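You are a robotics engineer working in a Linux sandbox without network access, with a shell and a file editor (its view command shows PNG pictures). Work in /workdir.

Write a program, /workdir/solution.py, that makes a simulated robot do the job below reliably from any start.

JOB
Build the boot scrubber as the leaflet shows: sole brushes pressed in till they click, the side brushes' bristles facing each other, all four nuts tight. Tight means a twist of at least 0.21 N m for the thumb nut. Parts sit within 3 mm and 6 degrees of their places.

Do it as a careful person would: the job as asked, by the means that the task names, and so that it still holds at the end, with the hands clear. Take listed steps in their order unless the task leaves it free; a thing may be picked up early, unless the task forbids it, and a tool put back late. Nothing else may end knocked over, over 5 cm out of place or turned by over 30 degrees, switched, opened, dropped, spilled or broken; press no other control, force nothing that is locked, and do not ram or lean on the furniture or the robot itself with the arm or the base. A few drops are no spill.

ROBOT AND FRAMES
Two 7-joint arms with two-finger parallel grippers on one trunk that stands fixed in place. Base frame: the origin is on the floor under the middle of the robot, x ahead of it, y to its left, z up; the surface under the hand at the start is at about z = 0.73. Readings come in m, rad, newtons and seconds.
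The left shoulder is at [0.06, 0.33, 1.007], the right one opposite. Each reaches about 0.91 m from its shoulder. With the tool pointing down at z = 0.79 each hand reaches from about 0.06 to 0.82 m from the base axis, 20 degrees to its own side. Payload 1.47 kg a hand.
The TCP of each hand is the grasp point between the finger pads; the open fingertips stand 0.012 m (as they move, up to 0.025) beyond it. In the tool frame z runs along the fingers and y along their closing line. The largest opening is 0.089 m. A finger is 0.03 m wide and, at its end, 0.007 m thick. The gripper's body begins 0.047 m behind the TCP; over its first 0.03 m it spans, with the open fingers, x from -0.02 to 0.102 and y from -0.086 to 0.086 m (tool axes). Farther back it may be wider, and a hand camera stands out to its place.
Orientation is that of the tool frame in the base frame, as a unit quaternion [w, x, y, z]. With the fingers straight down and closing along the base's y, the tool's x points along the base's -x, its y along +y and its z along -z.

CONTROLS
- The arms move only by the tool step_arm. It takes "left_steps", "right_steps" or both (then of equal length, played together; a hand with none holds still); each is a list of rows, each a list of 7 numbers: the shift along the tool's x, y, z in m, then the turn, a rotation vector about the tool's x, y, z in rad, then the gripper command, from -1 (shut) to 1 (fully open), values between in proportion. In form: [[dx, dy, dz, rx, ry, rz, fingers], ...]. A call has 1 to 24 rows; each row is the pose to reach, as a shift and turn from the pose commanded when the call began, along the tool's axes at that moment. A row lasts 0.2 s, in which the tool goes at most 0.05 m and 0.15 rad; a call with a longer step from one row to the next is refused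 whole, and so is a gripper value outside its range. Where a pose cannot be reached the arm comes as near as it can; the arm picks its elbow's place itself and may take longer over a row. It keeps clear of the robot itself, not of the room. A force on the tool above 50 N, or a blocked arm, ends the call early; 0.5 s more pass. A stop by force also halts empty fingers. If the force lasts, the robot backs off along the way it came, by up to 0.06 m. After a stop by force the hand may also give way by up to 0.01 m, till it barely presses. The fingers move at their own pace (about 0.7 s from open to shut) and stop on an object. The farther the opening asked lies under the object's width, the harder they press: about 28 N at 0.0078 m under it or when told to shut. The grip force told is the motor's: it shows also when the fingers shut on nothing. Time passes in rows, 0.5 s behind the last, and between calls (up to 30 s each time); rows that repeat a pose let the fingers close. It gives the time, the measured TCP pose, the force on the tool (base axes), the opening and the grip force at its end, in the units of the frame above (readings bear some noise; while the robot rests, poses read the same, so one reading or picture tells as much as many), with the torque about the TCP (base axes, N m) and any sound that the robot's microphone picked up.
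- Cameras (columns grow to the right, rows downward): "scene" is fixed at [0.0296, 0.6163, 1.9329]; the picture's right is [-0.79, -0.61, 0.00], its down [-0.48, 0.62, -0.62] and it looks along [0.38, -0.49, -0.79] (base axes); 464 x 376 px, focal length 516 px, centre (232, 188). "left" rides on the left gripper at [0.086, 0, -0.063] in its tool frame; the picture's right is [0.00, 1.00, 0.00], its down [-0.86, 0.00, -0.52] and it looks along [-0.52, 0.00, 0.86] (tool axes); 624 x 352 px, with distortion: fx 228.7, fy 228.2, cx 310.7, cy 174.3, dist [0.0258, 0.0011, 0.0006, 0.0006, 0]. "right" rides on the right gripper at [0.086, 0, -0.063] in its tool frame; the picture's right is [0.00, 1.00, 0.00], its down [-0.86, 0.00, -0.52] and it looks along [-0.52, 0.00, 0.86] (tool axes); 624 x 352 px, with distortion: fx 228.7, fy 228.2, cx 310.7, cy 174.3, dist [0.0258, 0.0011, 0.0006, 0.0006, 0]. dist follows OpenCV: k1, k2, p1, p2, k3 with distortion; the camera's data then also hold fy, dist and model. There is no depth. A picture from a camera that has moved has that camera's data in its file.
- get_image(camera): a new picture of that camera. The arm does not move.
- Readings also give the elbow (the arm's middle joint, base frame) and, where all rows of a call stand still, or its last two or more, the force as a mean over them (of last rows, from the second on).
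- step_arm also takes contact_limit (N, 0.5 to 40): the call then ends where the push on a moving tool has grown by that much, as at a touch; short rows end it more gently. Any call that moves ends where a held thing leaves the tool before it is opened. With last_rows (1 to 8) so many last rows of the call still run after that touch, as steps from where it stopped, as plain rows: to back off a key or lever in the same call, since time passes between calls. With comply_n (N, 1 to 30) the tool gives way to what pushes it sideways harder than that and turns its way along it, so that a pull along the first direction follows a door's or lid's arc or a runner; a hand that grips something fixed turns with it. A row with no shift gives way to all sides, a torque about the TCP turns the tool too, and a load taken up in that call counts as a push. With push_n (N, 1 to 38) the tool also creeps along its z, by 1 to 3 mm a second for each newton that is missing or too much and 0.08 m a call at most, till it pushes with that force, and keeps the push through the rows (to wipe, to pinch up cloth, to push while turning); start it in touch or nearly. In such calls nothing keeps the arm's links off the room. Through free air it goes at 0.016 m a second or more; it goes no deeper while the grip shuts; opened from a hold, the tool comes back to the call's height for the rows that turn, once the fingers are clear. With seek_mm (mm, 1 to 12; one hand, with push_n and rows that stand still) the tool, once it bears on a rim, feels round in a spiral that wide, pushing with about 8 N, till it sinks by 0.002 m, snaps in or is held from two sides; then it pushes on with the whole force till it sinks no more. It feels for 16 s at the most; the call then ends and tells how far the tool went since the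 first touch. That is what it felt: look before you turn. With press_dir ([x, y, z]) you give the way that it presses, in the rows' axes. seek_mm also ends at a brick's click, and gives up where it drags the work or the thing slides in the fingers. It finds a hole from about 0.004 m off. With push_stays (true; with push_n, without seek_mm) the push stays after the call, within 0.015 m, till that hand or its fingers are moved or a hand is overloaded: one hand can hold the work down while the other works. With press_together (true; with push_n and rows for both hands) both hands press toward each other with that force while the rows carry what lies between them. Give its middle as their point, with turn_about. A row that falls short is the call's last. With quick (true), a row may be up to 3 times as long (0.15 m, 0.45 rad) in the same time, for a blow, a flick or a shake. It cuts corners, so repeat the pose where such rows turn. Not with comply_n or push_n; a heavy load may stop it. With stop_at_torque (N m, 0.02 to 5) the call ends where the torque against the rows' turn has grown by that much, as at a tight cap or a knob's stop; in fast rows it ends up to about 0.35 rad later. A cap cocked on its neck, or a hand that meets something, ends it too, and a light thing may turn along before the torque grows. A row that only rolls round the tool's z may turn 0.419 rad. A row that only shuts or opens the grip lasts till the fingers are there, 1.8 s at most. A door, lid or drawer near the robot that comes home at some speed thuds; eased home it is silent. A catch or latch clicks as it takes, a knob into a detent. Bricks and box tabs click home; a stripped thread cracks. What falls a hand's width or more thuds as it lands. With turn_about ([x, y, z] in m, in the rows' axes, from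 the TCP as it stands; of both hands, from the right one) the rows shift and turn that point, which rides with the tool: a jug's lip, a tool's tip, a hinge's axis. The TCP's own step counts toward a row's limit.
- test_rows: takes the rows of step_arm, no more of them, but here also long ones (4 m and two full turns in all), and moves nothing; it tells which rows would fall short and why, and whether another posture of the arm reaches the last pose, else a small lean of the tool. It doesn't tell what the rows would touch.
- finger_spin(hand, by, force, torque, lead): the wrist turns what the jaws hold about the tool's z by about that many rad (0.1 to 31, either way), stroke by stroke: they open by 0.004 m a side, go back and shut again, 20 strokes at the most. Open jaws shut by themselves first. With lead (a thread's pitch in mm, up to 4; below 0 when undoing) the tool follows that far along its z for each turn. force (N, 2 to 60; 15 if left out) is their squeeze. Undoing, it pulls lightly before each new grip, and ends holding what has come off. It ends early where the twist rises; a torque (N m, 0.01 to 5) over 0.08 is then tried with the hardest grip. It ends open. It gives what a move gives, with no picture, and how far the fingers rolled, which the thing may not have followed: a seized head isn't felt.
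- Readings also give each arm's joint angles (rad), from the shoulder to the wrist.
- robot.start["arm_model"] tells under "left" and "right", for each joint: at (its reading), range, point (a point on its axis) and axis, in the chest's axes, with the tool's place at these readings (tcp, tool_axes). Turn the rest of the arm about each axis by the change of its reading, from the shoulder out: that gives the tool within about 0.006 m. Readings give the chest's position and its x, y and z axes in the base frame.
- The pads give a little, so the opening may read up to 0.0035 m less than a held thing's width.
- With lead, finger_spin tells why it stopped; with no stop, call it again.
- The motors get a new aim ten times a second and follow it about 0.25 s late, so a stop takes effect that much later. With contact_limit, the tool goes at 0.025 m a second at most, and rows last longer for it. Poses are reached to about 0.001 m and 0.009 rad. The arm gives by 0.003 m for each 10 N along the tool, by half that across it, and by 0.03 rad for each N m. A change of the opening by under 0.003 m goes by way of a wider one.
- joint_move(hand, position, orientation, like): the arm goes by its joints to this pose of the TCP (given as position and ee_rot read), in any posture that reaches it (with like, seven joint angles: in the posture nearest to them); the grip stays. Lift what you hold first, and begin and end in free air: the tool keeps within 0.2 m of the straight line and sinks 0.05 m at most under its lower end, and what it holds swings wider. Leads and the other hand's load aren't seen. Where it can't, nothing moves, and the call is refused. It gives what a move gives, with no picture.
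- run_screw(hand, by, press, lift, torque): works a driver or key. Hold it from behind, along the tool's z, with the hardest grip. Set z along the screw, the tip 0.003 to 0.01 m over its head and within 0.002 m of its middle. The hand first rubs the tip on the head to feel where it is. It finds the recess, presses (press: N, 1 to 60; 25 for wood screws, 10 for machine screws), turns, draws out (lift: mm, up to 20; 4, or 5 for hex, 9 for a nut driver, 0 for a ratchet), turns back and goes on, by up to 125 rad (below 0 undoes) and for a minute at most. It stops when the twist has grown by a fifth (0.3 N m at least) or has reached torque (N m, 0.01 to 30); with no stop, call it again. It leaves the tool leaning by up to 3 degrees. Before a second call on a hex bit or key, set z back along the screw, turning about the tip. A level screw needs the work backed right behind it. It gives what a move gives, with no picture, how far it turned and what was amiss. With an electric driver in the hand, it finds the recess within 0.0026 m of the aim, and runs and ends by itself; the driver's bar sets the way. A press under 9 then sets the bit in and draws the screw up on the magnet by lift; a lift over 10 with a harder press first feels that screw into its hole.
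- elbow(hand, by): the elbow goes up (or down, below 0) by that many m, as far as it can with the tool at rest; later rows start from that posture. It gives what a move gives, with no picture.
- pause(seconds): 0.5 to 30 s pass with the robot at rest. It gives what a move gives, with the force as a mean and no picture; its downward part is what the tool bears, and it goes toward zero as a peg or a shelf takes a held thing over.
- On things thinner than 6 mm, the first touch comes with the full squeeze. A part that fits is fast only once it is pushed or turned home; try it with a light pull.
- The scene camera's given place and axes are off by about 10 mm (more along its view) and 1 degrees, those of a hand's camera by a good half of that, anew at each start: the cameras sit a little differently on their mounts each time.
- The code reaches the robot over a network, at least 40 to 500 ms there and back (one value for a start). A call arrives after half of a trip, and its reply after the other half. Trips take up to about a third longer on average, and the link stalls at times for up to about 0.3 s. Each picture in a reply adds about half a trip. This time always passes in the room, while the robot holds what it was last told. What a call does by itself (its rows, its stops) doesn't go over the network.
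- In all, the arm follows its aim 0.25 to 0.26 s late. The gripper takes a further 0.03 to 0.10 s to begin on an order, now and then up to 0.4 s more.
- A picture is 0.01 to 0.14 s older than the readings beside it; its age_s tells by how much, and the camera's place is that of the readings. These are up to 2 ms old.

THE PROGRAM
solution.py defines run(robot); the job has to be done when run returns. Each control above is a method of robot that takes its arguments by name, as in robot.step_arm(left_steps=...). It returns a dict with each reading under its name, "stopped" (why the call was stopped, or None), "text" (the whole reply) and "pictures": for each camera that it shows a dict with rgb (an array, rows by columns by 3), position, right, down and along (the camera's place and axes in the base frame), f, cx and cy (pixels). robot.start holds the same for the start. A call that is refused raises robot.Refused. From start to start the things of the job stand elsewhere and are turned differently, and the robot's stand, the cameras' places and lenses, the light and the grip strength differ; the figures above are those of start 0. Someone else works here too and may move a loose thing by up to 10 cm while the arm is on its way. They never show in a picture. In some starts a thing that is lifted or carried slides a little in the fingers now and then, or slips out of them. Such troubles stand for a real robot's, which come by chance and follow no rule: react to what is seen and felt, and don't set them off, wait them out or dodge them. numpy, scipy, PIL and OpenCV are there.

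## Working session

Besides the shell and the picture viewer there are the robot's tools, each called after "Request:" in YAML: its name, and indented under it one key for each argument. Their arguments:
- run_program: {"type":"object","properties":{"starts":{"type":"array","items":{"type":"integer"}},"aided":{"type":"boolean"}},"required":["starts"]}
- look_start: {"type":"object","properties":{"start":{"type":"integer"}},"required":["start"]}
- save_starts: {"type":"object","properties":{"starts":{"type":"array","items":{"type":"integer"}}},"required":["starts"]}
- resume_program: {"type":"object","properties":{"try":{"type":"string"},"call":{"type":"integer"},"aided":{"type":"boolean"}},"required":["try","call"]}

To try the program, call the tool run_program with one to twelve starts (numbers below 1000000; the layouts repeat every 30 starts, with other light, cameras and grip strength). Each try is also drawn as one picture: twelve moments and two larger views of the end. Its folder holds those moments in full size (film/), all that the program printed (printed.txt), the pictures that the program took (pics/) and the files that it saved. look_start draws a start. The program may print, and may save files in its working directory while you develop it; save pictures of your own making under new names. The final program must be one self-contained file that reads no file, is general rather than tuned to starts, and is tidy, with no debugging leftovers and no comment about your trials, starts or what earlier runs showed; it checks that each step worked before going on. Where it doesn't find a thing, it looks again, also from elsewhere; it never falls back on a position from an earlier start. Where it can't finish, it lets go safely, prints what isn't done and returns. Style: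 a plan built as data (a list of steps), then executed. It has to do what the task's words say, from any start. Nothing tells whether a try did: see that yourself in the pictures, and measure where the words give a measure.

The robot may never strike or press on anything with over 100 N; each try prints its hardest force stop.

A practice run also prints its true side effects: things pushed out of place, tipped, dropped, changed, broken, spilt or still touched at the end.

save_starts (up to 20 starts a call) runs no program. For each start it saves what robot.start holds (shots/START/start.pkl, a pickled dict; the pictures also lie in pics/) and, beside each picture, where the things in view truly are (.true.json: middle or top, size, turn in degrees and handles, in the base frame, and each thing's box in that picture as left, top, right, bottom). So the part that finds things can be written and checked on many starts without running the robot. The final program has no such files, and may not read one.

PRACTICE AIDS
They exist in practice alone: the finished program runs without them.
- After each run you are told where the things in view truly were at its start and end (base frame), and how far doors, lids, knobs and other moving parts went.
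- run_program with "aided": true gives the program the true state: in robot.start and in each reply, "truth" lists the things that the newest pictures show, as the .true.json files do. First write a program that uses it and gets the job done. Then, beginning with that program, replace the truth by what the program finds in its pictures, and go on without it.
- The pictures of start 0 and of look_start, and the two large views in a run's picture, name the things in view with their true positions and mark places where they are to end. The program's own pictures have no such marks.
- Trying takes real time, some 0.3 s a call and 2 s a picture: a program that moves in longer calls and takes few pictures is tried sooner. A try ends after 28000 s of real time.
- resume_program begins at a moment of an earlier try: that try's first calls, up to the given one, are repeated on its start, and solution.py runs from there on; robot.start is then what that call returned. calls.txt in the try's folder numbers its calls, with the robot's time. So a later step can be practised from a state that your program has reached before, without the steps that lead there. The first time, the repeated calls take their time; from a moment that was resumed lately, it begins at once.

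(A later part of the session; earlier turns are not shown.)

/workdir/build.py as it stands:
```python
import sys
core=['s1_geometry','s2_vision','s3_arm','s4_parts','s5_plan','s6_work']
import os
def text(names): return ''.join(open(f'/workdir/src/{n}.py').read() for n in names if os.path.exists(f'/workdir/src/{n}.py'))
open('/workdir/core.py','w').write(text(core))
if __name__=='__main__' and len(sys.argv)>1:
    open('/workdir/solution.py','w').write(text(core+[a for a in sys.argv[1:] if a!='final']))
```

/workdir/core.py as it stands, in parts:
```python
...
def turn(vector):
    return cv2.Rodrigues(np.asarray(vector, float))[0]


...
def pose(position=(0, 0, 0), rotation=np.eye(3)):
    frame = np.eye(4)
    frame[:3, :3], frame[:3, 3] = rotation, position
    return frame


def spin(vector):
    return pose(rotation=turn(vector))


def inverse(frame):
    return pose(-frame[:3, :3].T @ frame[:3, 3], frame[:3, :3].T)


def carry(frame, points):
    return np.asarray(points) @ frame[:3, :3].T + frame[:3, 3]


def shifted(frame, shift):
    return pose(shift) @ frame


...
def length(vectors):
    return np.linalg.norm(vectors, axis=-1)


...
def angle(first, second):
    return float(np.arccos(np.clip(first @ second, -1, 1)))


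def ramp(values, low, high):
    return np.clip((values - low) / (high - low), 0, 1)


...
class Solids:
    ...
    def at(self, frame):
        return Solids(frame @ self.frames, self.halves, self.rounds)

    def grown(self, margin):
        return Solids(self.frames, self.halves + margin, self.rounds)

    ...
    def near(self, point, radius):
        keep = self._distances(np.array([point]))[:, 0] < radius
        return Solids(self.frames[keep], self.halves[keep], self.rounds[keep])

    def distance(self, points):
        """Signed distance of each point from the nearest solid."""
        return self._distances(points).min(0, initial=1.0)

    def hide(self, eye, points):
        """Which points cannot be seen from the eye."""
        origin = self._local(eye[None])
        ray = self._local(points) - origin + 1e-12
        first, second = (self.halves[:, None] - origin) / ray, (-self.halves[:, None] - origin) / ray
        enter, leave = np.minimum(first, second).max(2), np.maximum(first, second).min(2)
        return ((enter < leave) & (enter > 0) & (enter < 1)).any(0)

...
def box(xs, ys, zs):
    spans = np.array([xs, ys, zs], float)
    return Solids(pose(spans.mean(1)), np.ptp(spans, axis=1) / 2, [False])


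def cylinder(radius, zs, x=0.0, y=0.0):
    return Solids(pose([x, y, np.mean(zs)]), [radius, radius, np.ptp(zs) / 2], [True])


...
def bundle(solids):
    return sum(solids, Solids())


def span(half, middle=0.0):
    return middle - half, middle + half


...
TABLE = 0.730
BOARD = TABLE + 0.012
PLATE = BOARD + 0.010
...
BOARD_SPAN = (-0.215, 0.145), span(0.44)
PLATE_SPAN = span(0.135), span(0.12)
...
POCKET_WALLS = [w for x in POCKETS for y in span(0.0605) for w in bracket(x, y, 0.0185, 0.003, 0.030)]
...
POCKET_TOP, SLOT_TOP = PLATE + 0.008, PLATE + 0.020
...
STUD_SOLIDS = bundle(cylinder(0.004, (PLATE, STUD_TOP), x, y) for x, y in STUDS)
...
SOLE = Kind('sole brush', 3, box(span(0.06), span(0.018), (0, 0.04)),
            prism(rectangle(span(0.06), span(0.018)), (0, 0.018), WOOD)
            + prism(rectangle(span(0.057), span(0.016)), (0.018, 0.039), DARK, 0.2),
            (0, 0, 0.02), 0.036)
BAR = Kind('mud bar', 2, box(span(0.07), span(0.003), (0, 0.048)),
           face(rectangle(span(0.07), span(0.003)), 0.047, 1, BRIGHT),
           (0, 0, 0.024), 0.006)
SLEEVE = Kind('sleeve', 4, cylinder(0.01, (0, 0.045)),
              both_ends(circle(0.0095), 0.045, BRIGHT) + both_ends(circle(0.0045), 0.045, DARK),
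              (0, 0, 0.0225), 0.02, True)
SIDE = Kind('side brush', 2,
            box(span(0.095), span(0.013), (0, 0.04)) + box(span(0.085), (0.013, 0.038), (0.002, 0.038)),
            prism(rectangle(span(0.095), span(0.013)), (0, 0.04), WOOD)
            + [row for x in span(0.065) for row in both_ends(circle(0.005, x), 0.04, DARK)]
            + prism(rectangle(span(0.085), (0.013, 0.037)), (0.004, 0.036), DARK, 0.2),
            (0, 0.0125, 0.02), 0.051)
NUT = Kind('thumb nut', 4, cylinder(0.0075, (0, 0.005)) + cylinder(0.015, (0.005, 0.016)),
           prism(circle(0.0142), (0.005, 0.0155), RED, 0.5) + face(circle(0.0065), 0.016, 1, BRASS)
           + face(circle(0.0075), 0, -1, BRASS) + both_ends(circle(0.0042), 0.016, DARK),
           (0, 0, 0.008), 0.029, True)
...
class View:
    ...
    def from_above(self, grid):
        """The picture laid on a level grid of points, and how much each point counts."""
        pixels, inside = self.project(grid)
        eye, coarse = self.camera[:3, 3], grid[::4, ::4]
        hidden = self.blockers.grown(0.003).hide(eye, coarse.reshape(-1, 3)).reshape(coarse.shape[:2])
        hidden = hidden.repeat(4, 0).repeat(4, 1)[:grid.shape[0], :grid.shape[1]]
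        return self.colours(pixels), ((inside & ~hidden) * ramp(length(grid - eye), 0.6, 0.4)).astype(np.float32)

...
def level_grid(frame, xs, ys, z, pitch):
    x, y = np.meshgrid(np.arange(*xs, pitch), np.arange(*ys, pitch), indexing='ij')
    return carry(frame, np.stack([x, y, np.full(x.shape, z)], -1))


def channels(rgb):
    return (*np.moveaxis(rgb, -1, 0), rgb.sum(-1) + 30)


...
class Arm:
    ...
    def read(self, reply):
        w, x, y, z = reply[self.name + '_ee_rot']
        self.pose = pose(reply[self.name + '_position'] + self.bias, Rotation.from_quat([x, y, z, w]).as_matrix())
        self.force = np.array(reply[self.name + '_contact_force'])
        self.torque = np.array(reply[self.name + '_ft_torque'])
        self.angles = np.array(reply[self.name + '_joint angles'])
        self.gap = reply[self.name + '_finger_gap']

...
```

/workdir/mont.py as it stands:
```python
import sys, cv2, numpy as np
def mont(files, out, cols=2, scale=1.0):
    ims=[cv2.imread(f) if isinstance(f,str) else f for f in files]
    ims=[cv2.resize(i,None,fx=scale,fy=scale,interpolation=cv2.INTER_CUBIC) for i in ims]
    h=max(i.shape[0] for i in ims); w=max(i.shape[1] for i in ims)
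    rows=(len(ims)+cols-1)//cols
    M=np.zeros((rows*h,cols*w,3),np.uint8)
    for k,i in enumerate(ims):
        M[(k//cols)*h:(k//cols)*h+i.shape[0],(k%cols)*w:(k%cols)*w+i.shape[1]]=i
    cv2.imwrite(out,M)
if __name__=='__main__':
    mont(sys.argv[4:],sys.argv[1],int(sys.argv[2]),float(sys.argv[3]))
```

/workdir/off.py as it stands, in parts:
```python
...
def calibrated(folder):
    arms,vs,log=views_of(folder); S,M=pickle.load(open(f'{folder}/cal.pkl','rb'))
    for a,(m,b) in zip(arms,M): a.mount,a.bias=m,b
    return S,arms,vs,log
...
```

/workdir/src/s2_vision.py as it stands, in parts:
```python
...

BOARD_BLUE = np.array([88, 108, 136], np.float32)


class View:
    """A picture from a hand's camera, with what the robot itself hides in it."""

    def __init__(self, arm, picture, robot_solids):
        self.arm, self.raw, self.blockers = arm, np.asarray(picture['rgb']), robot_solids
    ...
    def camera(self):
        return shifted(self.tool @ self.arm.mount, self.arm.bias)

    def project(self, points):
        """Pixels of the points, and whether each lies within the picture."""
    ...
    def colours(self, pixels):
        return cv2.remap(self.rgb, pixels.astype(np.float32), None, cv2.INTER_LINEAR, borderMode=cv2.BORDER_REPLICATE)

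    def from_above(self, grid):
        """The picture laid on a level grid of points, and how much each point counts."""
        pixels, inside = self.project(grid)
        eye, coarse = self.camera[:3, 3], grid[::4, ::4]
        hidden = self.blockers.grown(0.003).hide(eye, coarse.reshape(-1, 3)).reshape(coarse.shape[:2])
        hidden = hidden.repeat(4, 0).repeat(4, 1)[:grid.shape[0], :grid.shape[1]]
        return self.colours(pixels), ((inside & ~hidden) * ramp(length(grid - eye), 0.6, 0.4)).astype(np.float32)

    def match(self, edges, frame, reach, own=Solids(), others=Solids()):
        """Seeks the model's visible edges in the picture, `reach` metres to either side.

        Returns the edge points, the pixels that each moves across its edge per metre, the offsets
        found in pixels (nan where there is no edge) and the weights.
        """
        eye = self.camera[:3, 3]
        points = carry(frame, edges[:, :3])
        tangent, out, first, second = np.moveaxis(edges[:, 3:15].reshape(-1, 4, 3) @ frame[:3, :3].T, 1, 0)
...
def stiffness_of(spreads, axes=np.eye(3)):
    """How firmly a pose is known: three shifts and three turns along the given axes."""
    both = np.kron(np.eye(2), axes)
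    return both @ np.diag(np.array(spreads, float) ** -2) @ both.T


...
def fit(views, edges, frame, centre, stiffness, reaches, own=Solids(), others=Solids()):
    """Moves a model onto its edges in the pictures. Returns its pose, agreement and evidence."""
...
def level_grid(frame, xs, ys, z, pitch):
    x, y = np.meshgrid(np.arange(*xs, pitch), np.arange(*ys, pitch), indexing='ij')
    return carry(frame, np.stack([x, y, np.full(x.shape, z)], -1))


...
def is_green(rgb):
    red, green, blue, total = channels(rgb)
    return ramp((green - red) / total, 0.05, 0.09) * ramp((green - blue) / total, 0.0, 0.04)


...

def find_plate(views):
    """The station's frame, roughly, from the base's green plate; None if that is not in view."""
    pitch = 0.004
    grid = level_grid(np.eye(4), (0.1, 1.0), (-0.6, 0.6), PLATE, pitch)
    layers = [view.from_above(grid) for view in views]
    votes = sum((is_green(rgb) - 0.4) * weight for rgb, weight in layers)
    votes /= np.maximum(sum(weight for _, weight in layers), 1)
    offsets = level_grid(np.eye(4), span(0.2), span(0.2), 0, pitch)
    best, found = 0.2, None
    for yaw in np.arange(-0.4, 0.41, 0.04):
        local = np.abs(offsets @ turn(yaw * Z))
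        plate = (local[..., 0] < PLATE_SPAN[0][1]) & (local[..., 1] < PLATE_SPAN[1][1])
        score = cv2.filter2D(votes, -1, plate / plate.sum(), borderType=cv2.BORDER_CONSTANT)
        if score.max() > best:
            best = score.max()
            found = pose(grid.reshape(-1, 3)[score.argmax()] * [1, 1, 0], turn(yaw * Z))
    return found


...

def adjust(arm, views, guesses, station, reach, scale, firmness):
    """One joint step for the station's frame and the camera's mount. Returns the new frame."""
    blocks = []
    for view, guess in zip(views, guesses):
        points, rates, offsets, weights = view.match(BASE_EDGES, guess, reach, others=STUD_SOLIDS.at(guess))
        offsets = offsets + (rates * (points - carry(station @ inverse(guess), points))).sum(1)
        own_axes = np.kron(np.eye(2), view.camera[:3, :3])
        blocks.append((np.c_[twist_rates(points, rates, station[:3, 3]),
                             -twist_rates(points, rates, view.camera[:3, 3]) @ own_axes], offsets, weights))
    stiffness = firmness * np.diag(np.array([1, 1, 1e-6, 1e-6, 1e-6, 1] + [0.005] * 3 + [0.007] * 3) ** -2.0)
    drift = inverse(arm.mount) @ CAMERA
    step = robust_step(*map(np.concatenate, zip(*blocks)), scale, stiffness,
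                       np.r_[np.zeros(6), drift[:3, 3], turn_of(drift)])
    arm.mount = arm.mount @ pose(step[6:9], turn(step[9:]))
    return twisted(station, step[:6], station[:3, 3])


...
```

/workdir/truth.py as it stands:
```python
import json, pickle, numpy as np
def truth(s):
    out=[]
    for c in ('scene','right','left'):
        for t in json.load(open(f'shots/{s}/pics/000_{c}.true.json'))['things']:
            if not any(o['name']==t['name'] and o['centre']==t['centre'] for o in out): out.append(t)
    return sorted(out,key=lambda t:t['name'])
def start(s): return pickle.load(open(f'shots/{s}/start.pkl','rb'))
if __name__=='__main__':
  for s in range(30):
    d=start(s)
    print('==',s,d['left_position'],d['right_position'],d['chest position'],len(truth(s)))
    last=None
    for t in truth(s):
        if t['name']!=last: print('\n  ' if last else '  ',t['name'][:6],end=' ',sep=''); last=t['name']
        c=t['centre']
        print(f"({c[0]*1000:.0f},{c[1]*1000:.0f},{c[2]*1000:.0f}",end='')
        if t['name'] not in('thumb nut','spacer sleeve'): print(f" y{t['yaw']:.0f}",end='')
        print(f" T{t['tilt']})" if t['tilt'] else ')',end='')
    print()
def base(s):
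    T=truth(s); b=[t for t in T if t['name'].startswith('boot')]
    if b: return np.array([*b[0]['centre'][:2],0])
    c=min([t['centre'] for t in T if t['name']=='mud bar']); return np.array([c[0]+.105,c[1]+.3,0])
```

View /workdir/v/a.png

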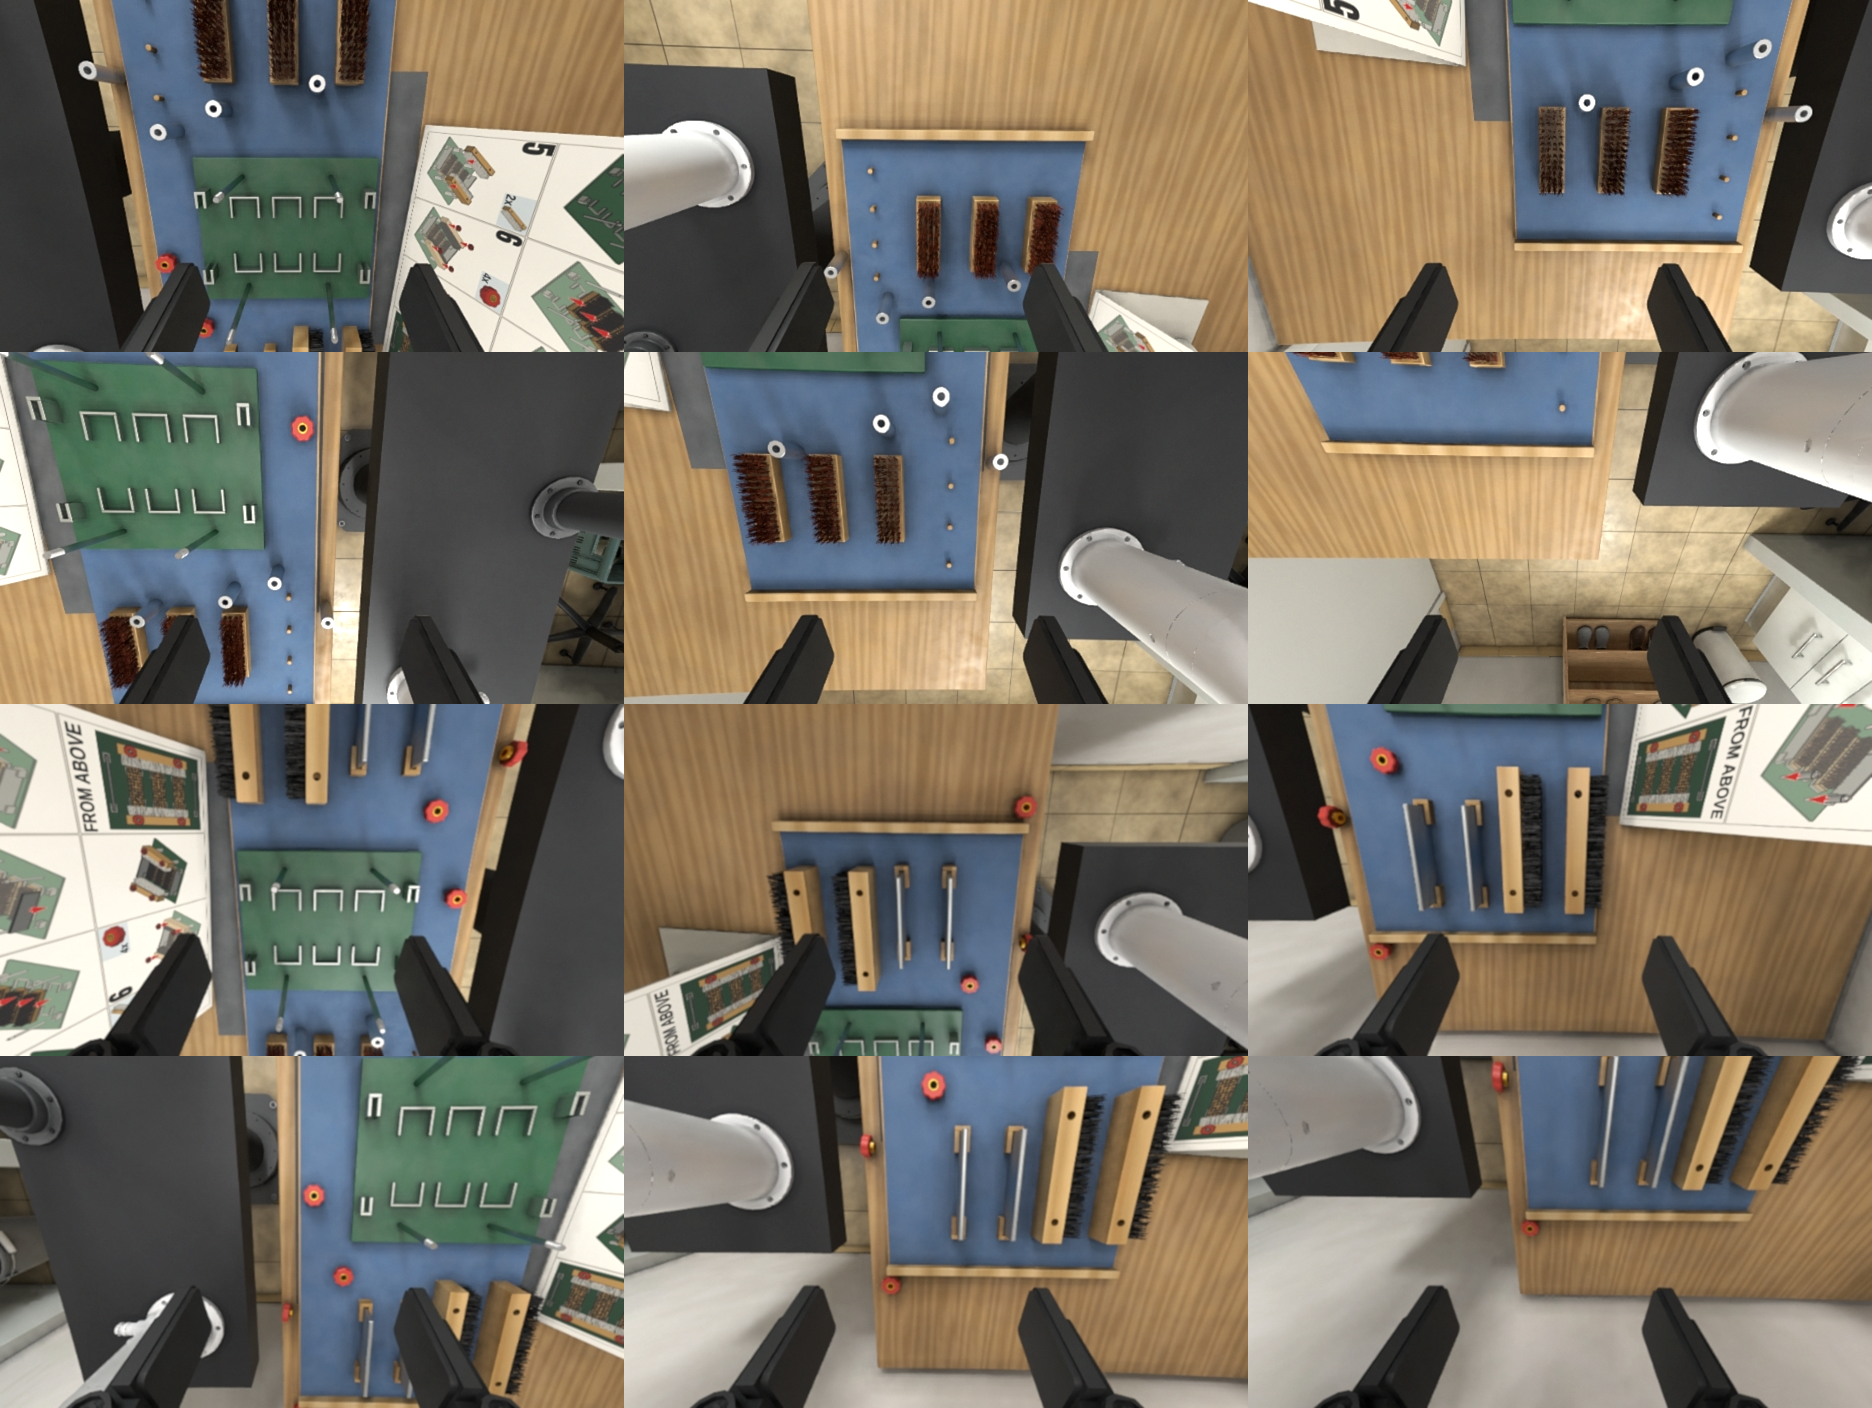

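```bash
cd /workdir; cat > /tmp/a.py <<'E'
import sys; sys.path.insert(0,'/workdir')
from off import *
def is_red(rgb):
    r,g,b,t=channels(rgb); return ramp((r-g)/t,.16,.22)*ramp(r,95,125)
def is_brown(rgb):
    r,g,b,t=channels(rgb); return ramp((r-g)/t,.04,.08)*ramp(g,75,55)*ramp(r,135,110)
def is_black(rgb):
    r,g,b,t=channels(rgb); return ramp(t,210,160)*ramp(np.abs(r-b)/t,.12,.07)*ramp((g-r)/t,.07,.04)
def is_white(rgb):
    r,g,b,t=channels(rgb); return ramp(rgb.min(-1),110,150)*ramp(np.abs(r-b)/t,.09,.05)
ims=[]
for s in sys.argv[1:]:
    S,arms,vs,log=calibrated(f'runs/008_start{s}')
    vs=[v for v in vs if v.tag in('survey','cal','park')]
    out=[]; t=time.time()
    for f,z in ((is_red,.010),(is_brown,.028),(is_black,.02),(is_white,.045)):
        grid=level_grid(S,(-.26,.36),(-.6,.6),BOARD+z,.002); a=0;n=0
        for v in vs:
            rgb,w=v.from_above(grid); a=a+f(rgb)*w; n=n+w
        out.append(a/np.maximum(n,.5))
    im=out[0][...,None]*[0,0,255]+out[1][...,None]*[0,200,0]+out[2][...,None]*[255,60,0]+out[3][...,None]*[255,255,255]
    ims.append(np.clip(im,0,255).astype('u1')[::-1,::-1]); print(time.time()-t)
mont(ims,'v/a.png',3,1)
E
python /tmp/a.py 0 1 2 3 4 5 6 7 8 9 10 11
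```

```text
24.434350967407227
19.407381057739258
19.176928520202637
18.6671404838562
19.64993190765381
19.29766345024109
19.427186489105225
19.35457181930542
17.925744771957397
13.306431293487549
11.808237314224243
13.28796648979187
```

View /workdir/v/a.png

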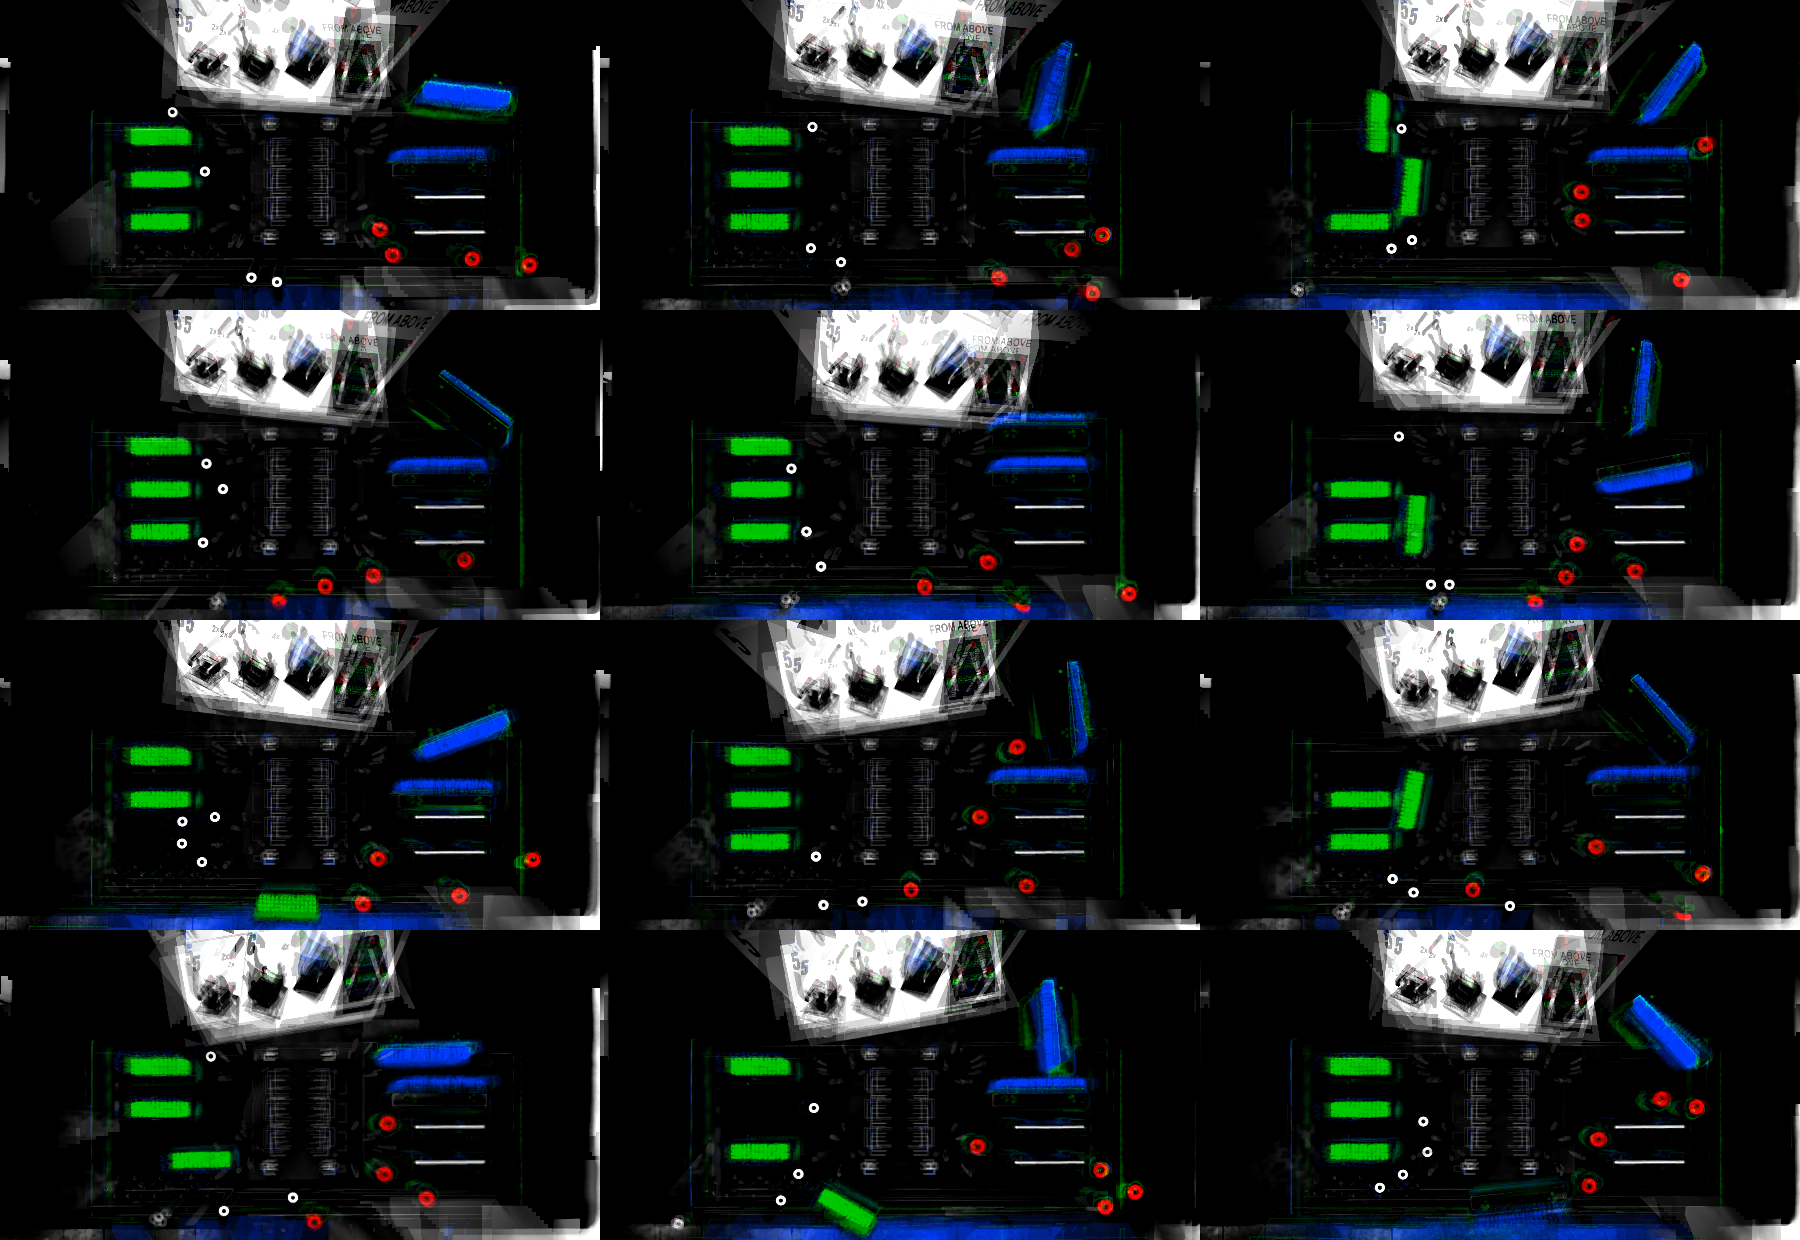

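```bash
cd /workdir; python - <<'E'
s=open('src/s2_vision.py').read()
i=s.index('    def from_above('); j=s.index('    def match(')
s=s[:i]+'''    def from_above(self, grid):
        """The picture laid on a grid of points, made finer by ZOOM, and how much each cell counts."""
        pixels, seen = self.project(grid)
        eye = self.camera[:3, 3]
        seen[seen] = ~self.blockers.grown(0.003).hide(eye, grid[seen])
        weight = cv2.erode((seen * ramp(length(grid - eye), 0.6, 0.4)).astype(np.float32), np.ones((3, 3)))
        return self.colours(finer(pixels)), finer(weight)

'''+s[j:]
s=s.replace('''BOARD_BLUE = np.array([88, 108, 136], np.float32)
''','''BOARD_BLUE = np.array([88, 108, 136], np.float32)
ZOOM = 4


def finer(grid):
    return cv2.resize(grid.astype(np.float32), None, fx=ZOOM, fy=ZOOM)
''')
s=s.replace('''    x, y = np.meshgrid(np.arange(*xs, pitch), np.arange(*ys, pitch), indexing='ij')
''','''    x, y = np.meshgrid(*(np.mean(ends) + pitch * np.arange(-count, count + 1) for ends in (xs, ys)
                         for count in [round(np.ptp(ends) / pitch / 2)]), indexing='ij')
''')
i=s.index('def find_plate('); j=s.index('def adjust(')
s=s[:i]+'''def consensus(views, grid, test):
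    """For each cell of the finer grid, the share of the pictures in which it passes a colour test."""
    votes, count = 0, 0
    for view in views:
        rgb, weight = view.from_above(grid)
        if weight.any():
            votes, count = votes + test(rgb) * weight, count + weight
    return votes / np.maximum(count, 0.5) + np.zeros_like(finer(grid)[..., 0])


def stencil(solids, yaw, reach, pitch):
    """A filter that averages over the footprint of some solids."""
    points = level_grid(spin(-yaw * Z), span(reach), span(reach), 0, pitch)
    inside = ramp(solids.distance(points.reshape(-1, 3)), pitch / 2, -pitch / 2).reshape(points.shape[:2])
    return (inside / inside.sum()).astype(np.float32)


def best_match(picture, grid, filters):
    """For each cell the best score among filters for several yaws, and that yaw's frames."""
    scores = np.stack([cv2.filter2D(picture, -1, kernel, borderType=cv2.BORDER_CONSTANT) for kernel in filters.values()])
    cells, yaws = finer(grid), np.array(list(filters))[scores.argmax(0)]
    return scores.max(0), lambda index: pose(cells[index], turn(yaws[index] * Z))


def peak(score):
    return np.unravel_index(score.argmax(), score.shape)


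def find_plate(views):
    """The station's frame, roughly, from the base's green plate; None if that is not in view."""
    pitch, plate = 0.004, box(*PLATE_SPAN, span(1))
    grid = level_grid(np.eye(4), (0.1, 1.0), span(0.6), PLATE, ZOOM * pitch)
    score, frame = best_match(consensus(views, grid, lambda rgb: is_green(rgb) - 0.4), grid,
                              {yaw: stencil(plate, yaw, 0.19, pitch) for yaw in np.linspace(-0.4, 0.4, 21)})
    return shifted(frame(peak(score)), -PLATE * Z) if score.max() > 0.2 else None


def find_brackets(view, station):
    """The station's frame shifted and turned so that the base's bright brackets match one picture."""
    pitch, walls = 0.001, bundle(box(*wall, span(1)) for wall in POCKET_WALLS)
    grid = level_grid(np.eye(4), span(0.12), span(0.104), POCKET_TOP, ZOOM * pitch)
    rgb, weight = view.from_above(carry(station, grid))
    white = rgb.min(2)
    score, frame = best_match(np.clip(white - cv2.GaussianBlur(white, (0, 0), 4), -40, 40) * weight, grid,
                              {yaw: stencil(walls, yaw, 0.09, pitch) for yaw in np.linspace(-0.06, 0.06, 7)})
    return station @ shifted(frame(peak(score)), -POCKET_TOP * Z)


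'''+s[j:]
open('src/s2_vision.py','w').write(s)
E
cat > src/s4_parts.py <<'E'


# ------------------------------------------------------------------------ finding the parts

def is_red(rgb):
    red, green, _, total = channels(rgb)
    return ramp((red - green) / total, 0.16, 0.22) * ramp(red, 95, 125)


def is_brown(rgb):
    red, green, _, total = channels(rgb)
    return ramp((red - green) / total, 0.04, 0.08) * ramp(green, 75, 55) * ramp(red, 135, 110)


def is_black(rgb):
    red, green, blue, total = channels(rgb)
    return ramp(total, 200, 140) * ramp(np.abs(red - blue) / total, 0.12, 0.07) * ramp((green - red) / total, 0.07, 0.04)


def is_white(rgb):
    red, _, blue, total = channels(rgb)
    return ramp(rgb.min(-1), 110, 150) * ramp(np.abs(red - blue) / total, 0.09, 0.05)


@dataclass(eq=False)
class Sign:
    """A patch of colour that gives a part away, and the ways in which the part may rest there."""
    kind: Kind
    test: object
    patch: Solids
    spot: tuple
    height: float
    rests: list
    least: float


def rests(rolls, turns):
    return [turn(2 * np.pi * k / turns * Z) @ turn(np.radians(roll) * X) for roll in rolls for k in range(turns)]


def strip(half_length, half_width):
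    return box(span(half_length), span(half_width), span(1))


SIGNS = [
    Sign(SOLE, is_brown, strip(0.057, 0.016), (0, 0, 0.029), 0.028, rests([0], 1) + rests([90], 2), 0.3),
    Sign(SIDE, is_black, strip(0.085, 0.012), (0, 0.025, 0.02), 0.025, rests([0, 90], 2), 0.15),
    Sign(BAR, is_white, strip(0.07, 0.003), (0, 0, 0.047), 0.047, rests([0], 1), 0.3),
    Sign(SLEEVE, is_white, cylinder(0.01, span(1)), (0, 0, 0.045), 0.045, rests([0], 1), 0.25),
    Sign(NUT, is_red, cylinder(0.013, span(1)), (0, 0, 0.0105), 0.012, rests([0, 180], 1) + rests([75], 8), 0.15)]


@dataclass(eq=False)
class Part:
    kind: Kind
    pose: np.ndarray
    score: float = 0.0

    @property
    def middle(self):
        return carry(self.pose, self.kind.middle)

    @property
    def solids(self):
        return self.kind.solids.at(self.pose)

    @property
    def tilt(self):
        return angle(self.pose[:3, 2], Z)

    def refit(self, views, stiffness, reaches, others):
        kind = self.kind
        frame, score, _ = fit(views, kind.edges, self.pose, kind.middle, stiffness, reaches, kind.solids,
                              others.near(self.middle, 0.2))
        return Part(kind, frame, score)


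def floor_height(station, points):
    local = carry(inverse(station), points)
    height = np.full(local.shape[:-1], TABLE)
    for (xs, ys), level in ((BOARD_SPAN, BOARD), (PLATE_SPAN, PLATE)):
        height[(local[..., 0] > xs[0]) & (local[..., 0] < xs[1]) & (np.abs(local[..., 1]) < ys[1])] = level
    return height


def best_views(views, point, count):
    """The nearest pictures that show a point."""
    showing = [view for view in views if view.project(point[None])[1][0]
               and not view.blockers.hide(view.camera[:3, 3], point[None])[0]]
    return sorted(showing, key=lambda view: length(view.camera[:3, 3] - point))[:count]


def spots_of(sign, views, station):
    """Frames on the floor under the places where the sign shows best."""
    pitch, reach = 0.002, sign.patch.halves[0, 0] + 0.014
    grid = level_grid(np.eye(4), (-0.29, 0.4), span(0.62), 0, ZOOM * pitch)
    points = carry(station, grid)
    points[..., 2] = floor_height(station, points) + sign.height
    yaws = [0.0] if sign.patch.rounds[0] else np.arange(36) * np.pi / 36
    inner, outer = sign.patch, sign.patch.grown(0.008)
    share = np.prod(inner.halves[0, :2]) / np.prod(outer.halves[0, :2])
    score, frame = best_match(consensus(views, points, sign.test), grid, {
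        yaw: (stencil(inner, yaw, reach, pitch) - stencil(outer, yaw, reach, pitch)) / (1 - share) for yaw in yaws})
    cells = finer(grid)
    for _ in range(sign.kind.count + 3):
        if score.max() < sign.least:
            break
        found = frame(peak(score))
        yield station @ found, score.max()
        score[outer.at(found).grown(0.004).distance(cells.reshape(-1, 3)).reshape(score.shape) < 0] = 0


def identify(sign, spot, views, station, others):
    """The part in that pose which explains the pictures of a spot best."""
    kind, guesses = sign.kind, []
    for rest in sign.rests:
        frame = spot @ pose(rotation=rest) @ pose(-np.array(sign.spot))
        guesses.append(Part(kind, shifted(frame, Z * (floor_height(station, spot[:3, 3])
                                                      - carry(frame, kind.skin)[:, 2].min()))))
    views = best_views(views, guesses[0].middle, 6)
    if not views:
        return Part(kind, spot)
    loose = stiffness_of([0.002, 0.002, 0.001] + [0.1 if kind.is_round else 0.015] * 3)
    guesses = [guess.refit(views, loose, (0.008, 0.006, 0.004), others) for guess in guesses]
    guesses = [guess.refit(views, loose, (0.004, 0.003, 0.002, 0.0015), others)
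               for guess in sorted(guesses, key=lambda guess: -guess.score)[:3]]
    return max(guesses, key=lambda guess: guess.score)
E
cat > t_parts.py <<'E'
from off import *
from truth import truth
import sys
NAME={'sole brush':'sole brush','mud bar':'mud bar','sleeve':'spacer sleeve','side brush':'side brush','thumb nut':'thumb nut'}
for s in map(int,sys.argv[1:]):
    S,arms,vs,log=calibrated(f'runs/008_start{s}'); T=truth(s)
    sv=[v for v in vs if v.tag in('survey','cal')]; t=time.time(); print('== start',s); ims=[]
    for sign in SIGNS:
        k=sign.kind; out=[]
        for spot,sc in spots_of(sign,sv,S):
            p=identify(sign,spot,sv,S,STUD_SOLIDS.at(S))
            tt=min((x for x in T if x['name']==NAME[k.name]),key=lambda x:length(p.middle-x['centre'])); e=(p.middle-tt['centre'])*1e3
            out.append('[%.2f %.2f '%(sc,p.score)+('e%.1f,%.1f,%.1f T%.0f/%.0f]'%(*e,np.degrees(p.tilt),tt['tilt']) if length(e)<30 else 'FALSE]'))
        print('  ',k.name[:6],' '.join(out),'%.0fs'%(time.time()-t))
E
python t_parts.py 0 1 2 3 4 5 > /tmp/o1 & python t_parts.py 6 7 8 9 10 11 > /tmp/o2; wait; cat /tmp/o1 /tmp/o2
```

```text
== start 0
   sole b [0.81 0.79 e-0.8,0.6,3.3 T1/0] [0.77 0.74 e-0.2,0.4,3.0 T0/0] [0.70 0.78 e-0.2,0.7,2.8 T1/0] 7s
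   side b [0.41 0.89 e-0.3,0.4,0.9 T0/0] [0.32 0.40 e0.9,0.2,-1.3 T5/14] [0.25 0.06 FALSE] [0.24 0.29 FALSE] [0.16 0.12 e-25.9,-2.2,-3.9 T2/14] 18s
   mud ba [0.79 0.79 e0.0,0.5,-0.1 T1/0] [0.76 0.80 e-0.1,0.4,-0.3 T0/0] [0.52 0.01 FALSE] [0.49 0.00 FALSE] [0.48 0.39 FALSE] 24s
   sleeve [0.74 0.87 e-0.4,1.5,0.7 T3/0] [0.69 0.90 e-0.9,0.7,0.6 T2/0] [0.60 0.87 e1.3,1.1,0.9 T5/0] [0.57 0.89 e-1.3,0.2,0.7 T3/0] [0.47 0.00 FALSE] [0.47 0.21 FALSE] [0.44 0.20 FALSE] 29s
   thumb  [0.56 0.83 e-0.3,-0.1,0.7 T175/0] [0.52 0.72 e-0.4,-0.1,0.4 T4/0] [0.50 0.86 e-0.2,0.3,0.7 T2/0] [0.49 0.84 e-0.4,-0.2,0.4 T3/0] 37s
== start 1
   sole b [0.79 0.77 e-0.6,0.9,4.1 T2/0] [0.74 0.77 e0.6,0.5,3.8 T1/0] [0.65 0.75 e0.3,0.6,2.9 T0/0] 9s
   side b [0.50 0.50 e-0.1,20.0,-0.5 T1/0] [0.41 0.09 FALSE] [0.39 0.12 FALSE] [0.37 0.10 FALSE] [0.33 0.11 FALSE] 21s
   mud ba [0.62 0.76 e0.1,-0.2,-0.5 T0/0] [0.61 0.74 e0.6,-0.2,-0.4 T0/0] [0.46 0.06 FALSE] [0.38 0.12 FALSE] [0.32 0.08 FALSE] 28s
   sleeve [0.72 0.93 e-0.1,1.4,1.2 T2/0] [0.71 0.92 e-0.6,0.6,0.8 T2/0] [0.64 0.89 e1.2,1.4,0.5 T3/0] [0.60 0.90 e-0.6,0.7,0.9 T2/0] [0.46 0.21 FALSE] [0.44 0.00 FALSE] [0.43 0.04 FALSE] 32s
   thumb  [0.54 0.67 e0.4,0.3,0.6 T1/0] [0.48 0.79 e-0.0,0.4,0.8 T2/0] [0.47 0.76 e0.1,0.2,0.7 T2/0] [0.43 0.83 e-0.2,0.3,0.7 T2/0] 41s
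== start 2
   sole b [0.74 0.71 e1.0,0.3,2.9 T1/0] [0.69 0.78 e0.7,0.3,2.5 T0/0] [0.50 0.69 e1.3,0.8,2.0 T1/0] 8s
   side b [0.49 0.88 e0.7,0.0,1.0 T0/0] [0.40 0.72 e0.7,-0.2,1.5 T5/4] [0.38 0.06 FALSE] [0.35 0.04 FALSE] [0.29 0.04 FALSE] 21s
   mud ba [0.63 0.80 e1.2,0.3,0.7 T1/0] [0.60 0.78 e0.6,0.2,0.3 T0/0] [0.49 0.07 FALSE] [0.47 0.19 FALSE] [0.45 0.03 FALSE] 27s
   sleeve [0.74 0.92 e0.5,1.0,0.5 T2/0] [0.72 0.91 e0.5,0.8,0.5 T2/0] [0.70 0.87 e1.5,1.5,0.8 T4/0] [0.69 0.89 e-0.2,1.1,0.1 T3/0] [0.48 0.06 FALSE] [0.43 0.19 FALSE] [0.40 0.13 FALSE] 31s
   thumb  [0.56 0.86 e0.7,-0.2,0.5 T3/0] [0.53 0.85 e0.4,-0.1,0.6 T3/0] [0.52 0.66 e1.1,-0.1,0.8 T4/0] [0.51 0.76 e0.8,0.2,0.9 T4/0] 39s
== start 3
   sole b [0.80 0.74 e-0.7,0.4,3.2 T2/0] [0.78 0.70 e0.2,0.5,3.5 T2/0] [0.70 0.70 e0.0,1.0,2.4 T0/0] 8s
   side b [0.48 0.84 e-0.3,0.8,1.5 T0/0] [0.32 0.80 e0.4,0.4,0.4 T8/7] [0.25 0.35 FALSE] [0.21 0.24 FALSE] [0.19 0.04 FALSE] 19s
   mud ba [0.62 0.85 e0.0,0.6,1.1 T0/0] [0.58 0.88 e0.1,0.4,0.5 T0/0] [0.42 0.07 FALSE] [0.38 0.06 FALSE] [0.32 0.07 FALSE] 25s
   sleeve [0.77 0.82 e-0.4,1.3,0.8 T2/0] [0.75 0.83 e-0.3,1.9,0.8 T4/0] [0.71 0.79 e0.2,1.4,0.8 T3/0] [0.71 0.85 e-1.0,1.1,1.4 T3/0] [0.47 0.03 FALSE] [0.44 0.13 FALSE] [0.43 0.12 FALSE] 30s
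   thumb  [0.65 0.61 e-0.2,0.6,1.2 T22/25] [0.52 0.75 e-0.4,0.1,1.4 T176/0] [0.50 0.78 e-0.3,0.5,0.9 T2/0] [0.49 0.71 e-0.4,0.9,1.9 T176/0] 40s
== start 4
   sole b [0.81 0.78 e0.3,0.6,2.9 T1/0] [0.76 0.77 e0.2,0.7,3.1 T1/0] [0.71 0.80 e0.1,0.6,3.2 T1/0] 8s
   side b [0.54 0.84 e0.0,0.6,1.1 T0/0] [0.40 0.87 e0.4,0.6,0.3 T0/0] [0.39 0.08 FALSE] [0.32 0.04 FALSE] [0.31 0.07 FALSE] 21s
   mud ba [0.69 0.87 e0.6,1.2,0.5 T0/0] [0.62 0.85 e0.3,0.7,0.1 T0/0] [0.52 0.00 FALSE] [0.50 0.00 FALSE] [0.48 0.00 FALSE] 26s
   sleeve [0.76 0.90 e-0.5,1.2,0.8 T3/0] [0.72 0.85 e0.6,1.8,0.8 T3/0] [0.70 0.89 e0.3,1.4,0.8 T2/0] [0.67 0.87 e-0.6,1.1,0.9 T2/0] [0.54 0.05 FALSE] [0.49 0.22 FALSE] [0.47 0.00 FALSE] 30s
   thumb  [0.63 0.67 e-0.1,0.2,0.7 T173/0] [0.50 0.78 e0.2,0.8,0.8 T4/0] [0.48 0.82 e0.3,0.8,0.4 T1/0] [0.39 0.56 e0.1,0.6,0.3 T91/90] [0.16 0.31 FALSE] 40s
== start 5
   sole b [0.82 0.81 e0.2,-0.5,3.0 T2/0] [0.76 0.73 e-0.2,-0.4,3.0 T1/0] [0.68 0.79 e-0.2,-0.3,2.8 T1/0] [0.30 0.22 FALSE] 9s
   side b [0.47 0.83 e-0.8,-0.8,1.2 T1/0] [0.42 0.75 e-0.2,-1.4,0.7 T4/4] [0.35 0.08 FALSE] [0.34 0.04 FALSE] [0.30 0.07 FALSE] 21s
   mud ba [0.74 0.82 e-0.0,-0.1,0.2 T1/0] [0.62 0.80 e-0.3,-0.6,-0.1 T0/0] [0.55 0.00 FALSE] [0.54 0.00 FALSE] [0.49 0.02 FALSE] 28s
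   sleeve [0.75 0.86 e-1.0,0.2,1.0 T3/0] [0.73 0.89 e-0.9,0.4,1.2 T3/0] [0.73 0.87 e-1.1,0.2,0.9 T3/0] [0.71 0.88 e1.3,0.7,0.7 T4/0] [0.48 0.00 FALSE] [0.46 0.16 FALSE] [0.45 0.17 FALSE] 32s
   thumb  [0.63 0.72 e-0.3,-0.9,0.7 T18/21] [0.51 0.84 e-0.3,-0.6,0.6 T2/0] [0.48 0.80 e-0.5,-0.7,0.6 T6/0] [0.48 0.80 e-0.3,-0.3,0.9 T3/0] 41s
== start 6
   sole b [0.78 0.77 e0.5,0.9,2.6 T2/0] [0.65 0.83 e0.2,0.8,2.7 T1/0] [0.39 0.70 e0.7,0.7,3.0 T1/0] 7s
   side b [0.50 0.45 e0.5,22.3,0.7 T1/0] [0.44 0.08 FALSE] [0.40 0.77 e0.6,-0.1,0.5 T1/0] [0.34 0.04 FALSE] [0.34 0.08 FALSE] 18s
   mud ba [0.71 0.75 e0.3,0.3,-0.1 T1/0] [0.64 0.73 e0.3,0.3,-0.0 T0/0] [0.52 0.27 FALSE] [0.50 0.31 FALSE] [0.50 0.13 FALSE] 24s
   sleeve [0.74 0.95 e-0.1,0.6,0.8 T0/0] [0.72 0.92 e0.1,1.1,0.8 T2/0] [0.72 0.95 e-0.2,1.0,0.7 T1/0] [0.71 0.94 e0.4,1.4,0.8 T2/0] [0.48 0.00 FALSE] [0.46 0.19 FALSE] [0.45 0.20 FALSE] 29s
   thumb  [0.57 0.69 e0.3,0.0,0.2 T3/0] [0.55 0.87 e0.5,0.2,0.4 T1/0] [0.53 0.84 e0.0,0.3,0.7 T3/0] [0.50 0.87 e-0.0,0.3,0.6 T3/0] 36s
== start 7
   sole b [0.81 0.75 e-0.1,0.3,3.0 T2/0] [0.76 0.75 e0.6,0.2,3.0 T1/0] [0.68 0.76 e0.5,0.3,2.7 T0/0] 8s
   side b [0.48 0.51 e-0.1,20.9,1.3 T0/0] [0.35 0.53 FALSE] [0.26 0.37 FALSE] [0.25 0.05 FALSE] [0.20 0.24 FALSE] 21s
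   mud ba [0.65 0.74 e-0.0,-0.2,0.2 T1/0] [0.60 0.73 e-0.1,0.2,0.4 T0/0] [0.45 0.05 FALSE] [0.36 0.09 FALSE] 26s
   sleeve [0.78 0.87 e0.1,1.1,0.8 T2/0] [0.64 0.86 e-0.3,1.2,0.3 T2/0] [0.60 0.92 e-0.6,0.8,0.6 T2/0] [0.56 0.90 e-0.4,0.5,0.5 T2/0] [0.44 0.05 FALSE] [0.42 0.25 FALSE] [0.40 0.05 FALSE] 31s
   thumb  [0.59 0.85 e-0.0,-0.3,0.4 T4/0] [0.58 0.84 e0.4,-0.2,0.8 T3/0] [0.52 0.85 e-0.1,0.3,0.4 T2/0] [0.49 0.87 e-0.1,0.3,0.7 T2/0] 40s
== start 8
   sole b [0.80 0.73 e-0.8,-0.7,3.8 T2/0] [0.78 0.76 e-0.2,-0.5,3.0 T1/0] [0.66 0.78 e-0.4,-0.1,2.1 T0/0] [0.37 0.39 FALSE] 10s
   side b [0.44 0.91 e-0.4,-0.5,1.1 T0/0] [0.41 0.84 e0.1,-0.9,1.1 T6/7] [0.26 0.34 FALSE] [0.18 0.38 FALSE] [0.18 0.39 FALSE] 22s
   mud ba [0.66 0.78 e0.1,-0.4,0.9 T1/0] [0.60 0.74 e-0.3,-0.6,-0.1 T1/0] [0.48 0.23 FALSE] [0.48 0.09 FALSE] [0.46 0.32 FALSE] 28s
   sleeve [0.72 0.90 e-0.8,0.2,0.2 T2/0] [0.70 0.88 e-0.7,-0.1,0.3 T2/0] [0.70 0.87 e-1.8,-0.4,0.2 T3/0] [0.63 0.88 e-1.0,-1.1,0.9 T3/0] [0.48 0.22 FALSE] [0.47 0.00 FALSE] [0.45 0.14 FALSE] 32s
   thumb  [0.57 0.82 e-0.0,-1.0,1.4 T5/0] [0.50 0.86 e-0.1,-0.6,0.6 T1/0] [0.50 0.84 e-0.8,-0.3,0.1 T1/0] [0.42 0.48 e-5.4,-0.1,1.2 T91/90] 39s
== start 9
   sole b [0.80 0.73 e0.5,-0.4,3.5 T2/0] [0.75 0.70 e0.3,0.0,1.6 T1/0] [0.67 0.81 e0.4,-0.2,3.2 T2/0] 7s
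   side b [0.43 0.81 e0.5,-0.4,1.7 T0/0] [0.31 0.37 e0.5,-22.0,1.7 T2/0] [0.25 0.30 FALSE] [0.19 0.06 FALSE] [0.19 0.14 FALSE] 19s
   mud ba [0.74 0.88 e0.7,-0.4,0.6 T0/0] [0.65 0.89 e0.7,-0.4,0.2 T0/0] [0.52 0.10 FALSE] [0.50 0.00 FALSE] [0.50 0.06 FALSE] 24s
   sleeve [0.76 0.83 e-0.2,-0.3,0.7 T2/0] [0.67 0.91 e0.0,-0.5,0.3 T2/0] [0.63 0.86 e2.1,0.5,0.7 T5/0] [0.62 0.89 e0.2,0.4,0.7 T3/0] [0.51 0.19 FALSE] [0.47 0.00 FALSE] [0.44 0.13 FALSE] 28s
   thumb  [0.51 0.75 e0.5,-0.4,0.7 T1/0] [0.51 0.77 e0.4,-0.9,0.7 T5/0] [0.48 0.72 e0.7,-0.2,1.0 T178/0] [0.43 0.81 e0.3,-0.6,0.1 T2/0] 38s
== start 10
   sole b [0.75 0.76 e-0.5,0.9,2.8 T1/0] [0.71 0.81 e-0.5,1.1,3.0 T1/0] [0.58 0.70 e-1.1,0.7,2.1 T1/0] 8s
   side b [0.61 0.04 FALSE] [0.51 0.90 e-0.6,0.7,1.0 T0/0] [0.42 0.06 FALSE] [0.41 0.08 FALSE] [0.36 0.72 e-0.4,0.9,0.9 T6/6] 22s
   mud ba [0.67 0.78 e-0.1,0.5,-0.0 T1/0] [0.60 0.77 e-0.3,0.5,-0.4 T0/0] [0.49 0.09 FALSE] [0.40 0.06 FALSE] [0.32 0.23 FALSE] 28s
   sleeve [0.75 0.88 e-1.3,1.1,0.8 T3/0] [0.71 0.88 e-1.0,1.8,0.9 T3/0] [0.70 0.88 e-0.4,2.2,0.6 T3/0] [0.68 0.90 e-1.2,1.4,1.1 T3/0] [0.43 0.18 FALSE] [0.39 0.02 FALSE] [0.38 0.04 FALSE] 32s
   thumb  [0.57 0.72 e-1.0,0.3,0.9 T172/0] [0.56 0.82 e-0.6,0.2,-0.1 T3/0] [0.53 0.76 e-0.2,0.1,0.8 T3/0] [0.50 0.64 e-0.3,-0.4,1.1 T170/0] 40s
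== start 11
   sole b [0.80 0.80 e0.6,0.8,3.0 T1/0] [0.72 0.79 e0.6,1.0,2.6 T0/0] [0.70 0.82 e0.9,1.0,2.5 T0/0] 8s
   side b [0.37 0.06 FALSE] [0.36 0.68 e0.5,-0.1,-0.1 T6/6] [0.36 0.07 FALSE] [0.28 0.03 FALSE] [0.26 0.08 FALSE] 21s
   mud ba [0.66 0.80 e0.3,0.9,-0.6 T1/0] [0.63 0.75 e0.5,0.3,-0.7 T0/0] [0.53 0.24 FALSE] [0.52 0.25 FALSE] [0.48 0.45 FALSE] 27s
   sleeve [0.73 0.92 e0.7,1.5,0.8 T2/0] [0.72 0.93 e0.1,1.4,0.9 T2/0] [0.71 0.93 e0.1,1.3,0.8 T1/0] [0.64 0.94 e0.2,1.6,1.0 T3/0] [0.59 0.10 FALSE] [0.50 0.03 FALSE] [0.48 0.22 FALSE] 31s
   thumb  [0.61 0.77 e0.3,-0.9,0.9 T166/0] [0.59 0.81 e0.5,0.6,0.6 T2/0] [0.54 0.84 e0.3,0.6,0.4 T1/0] [0.51 0.81 e0.1,0.9,0.5 T2/0] 40s
```

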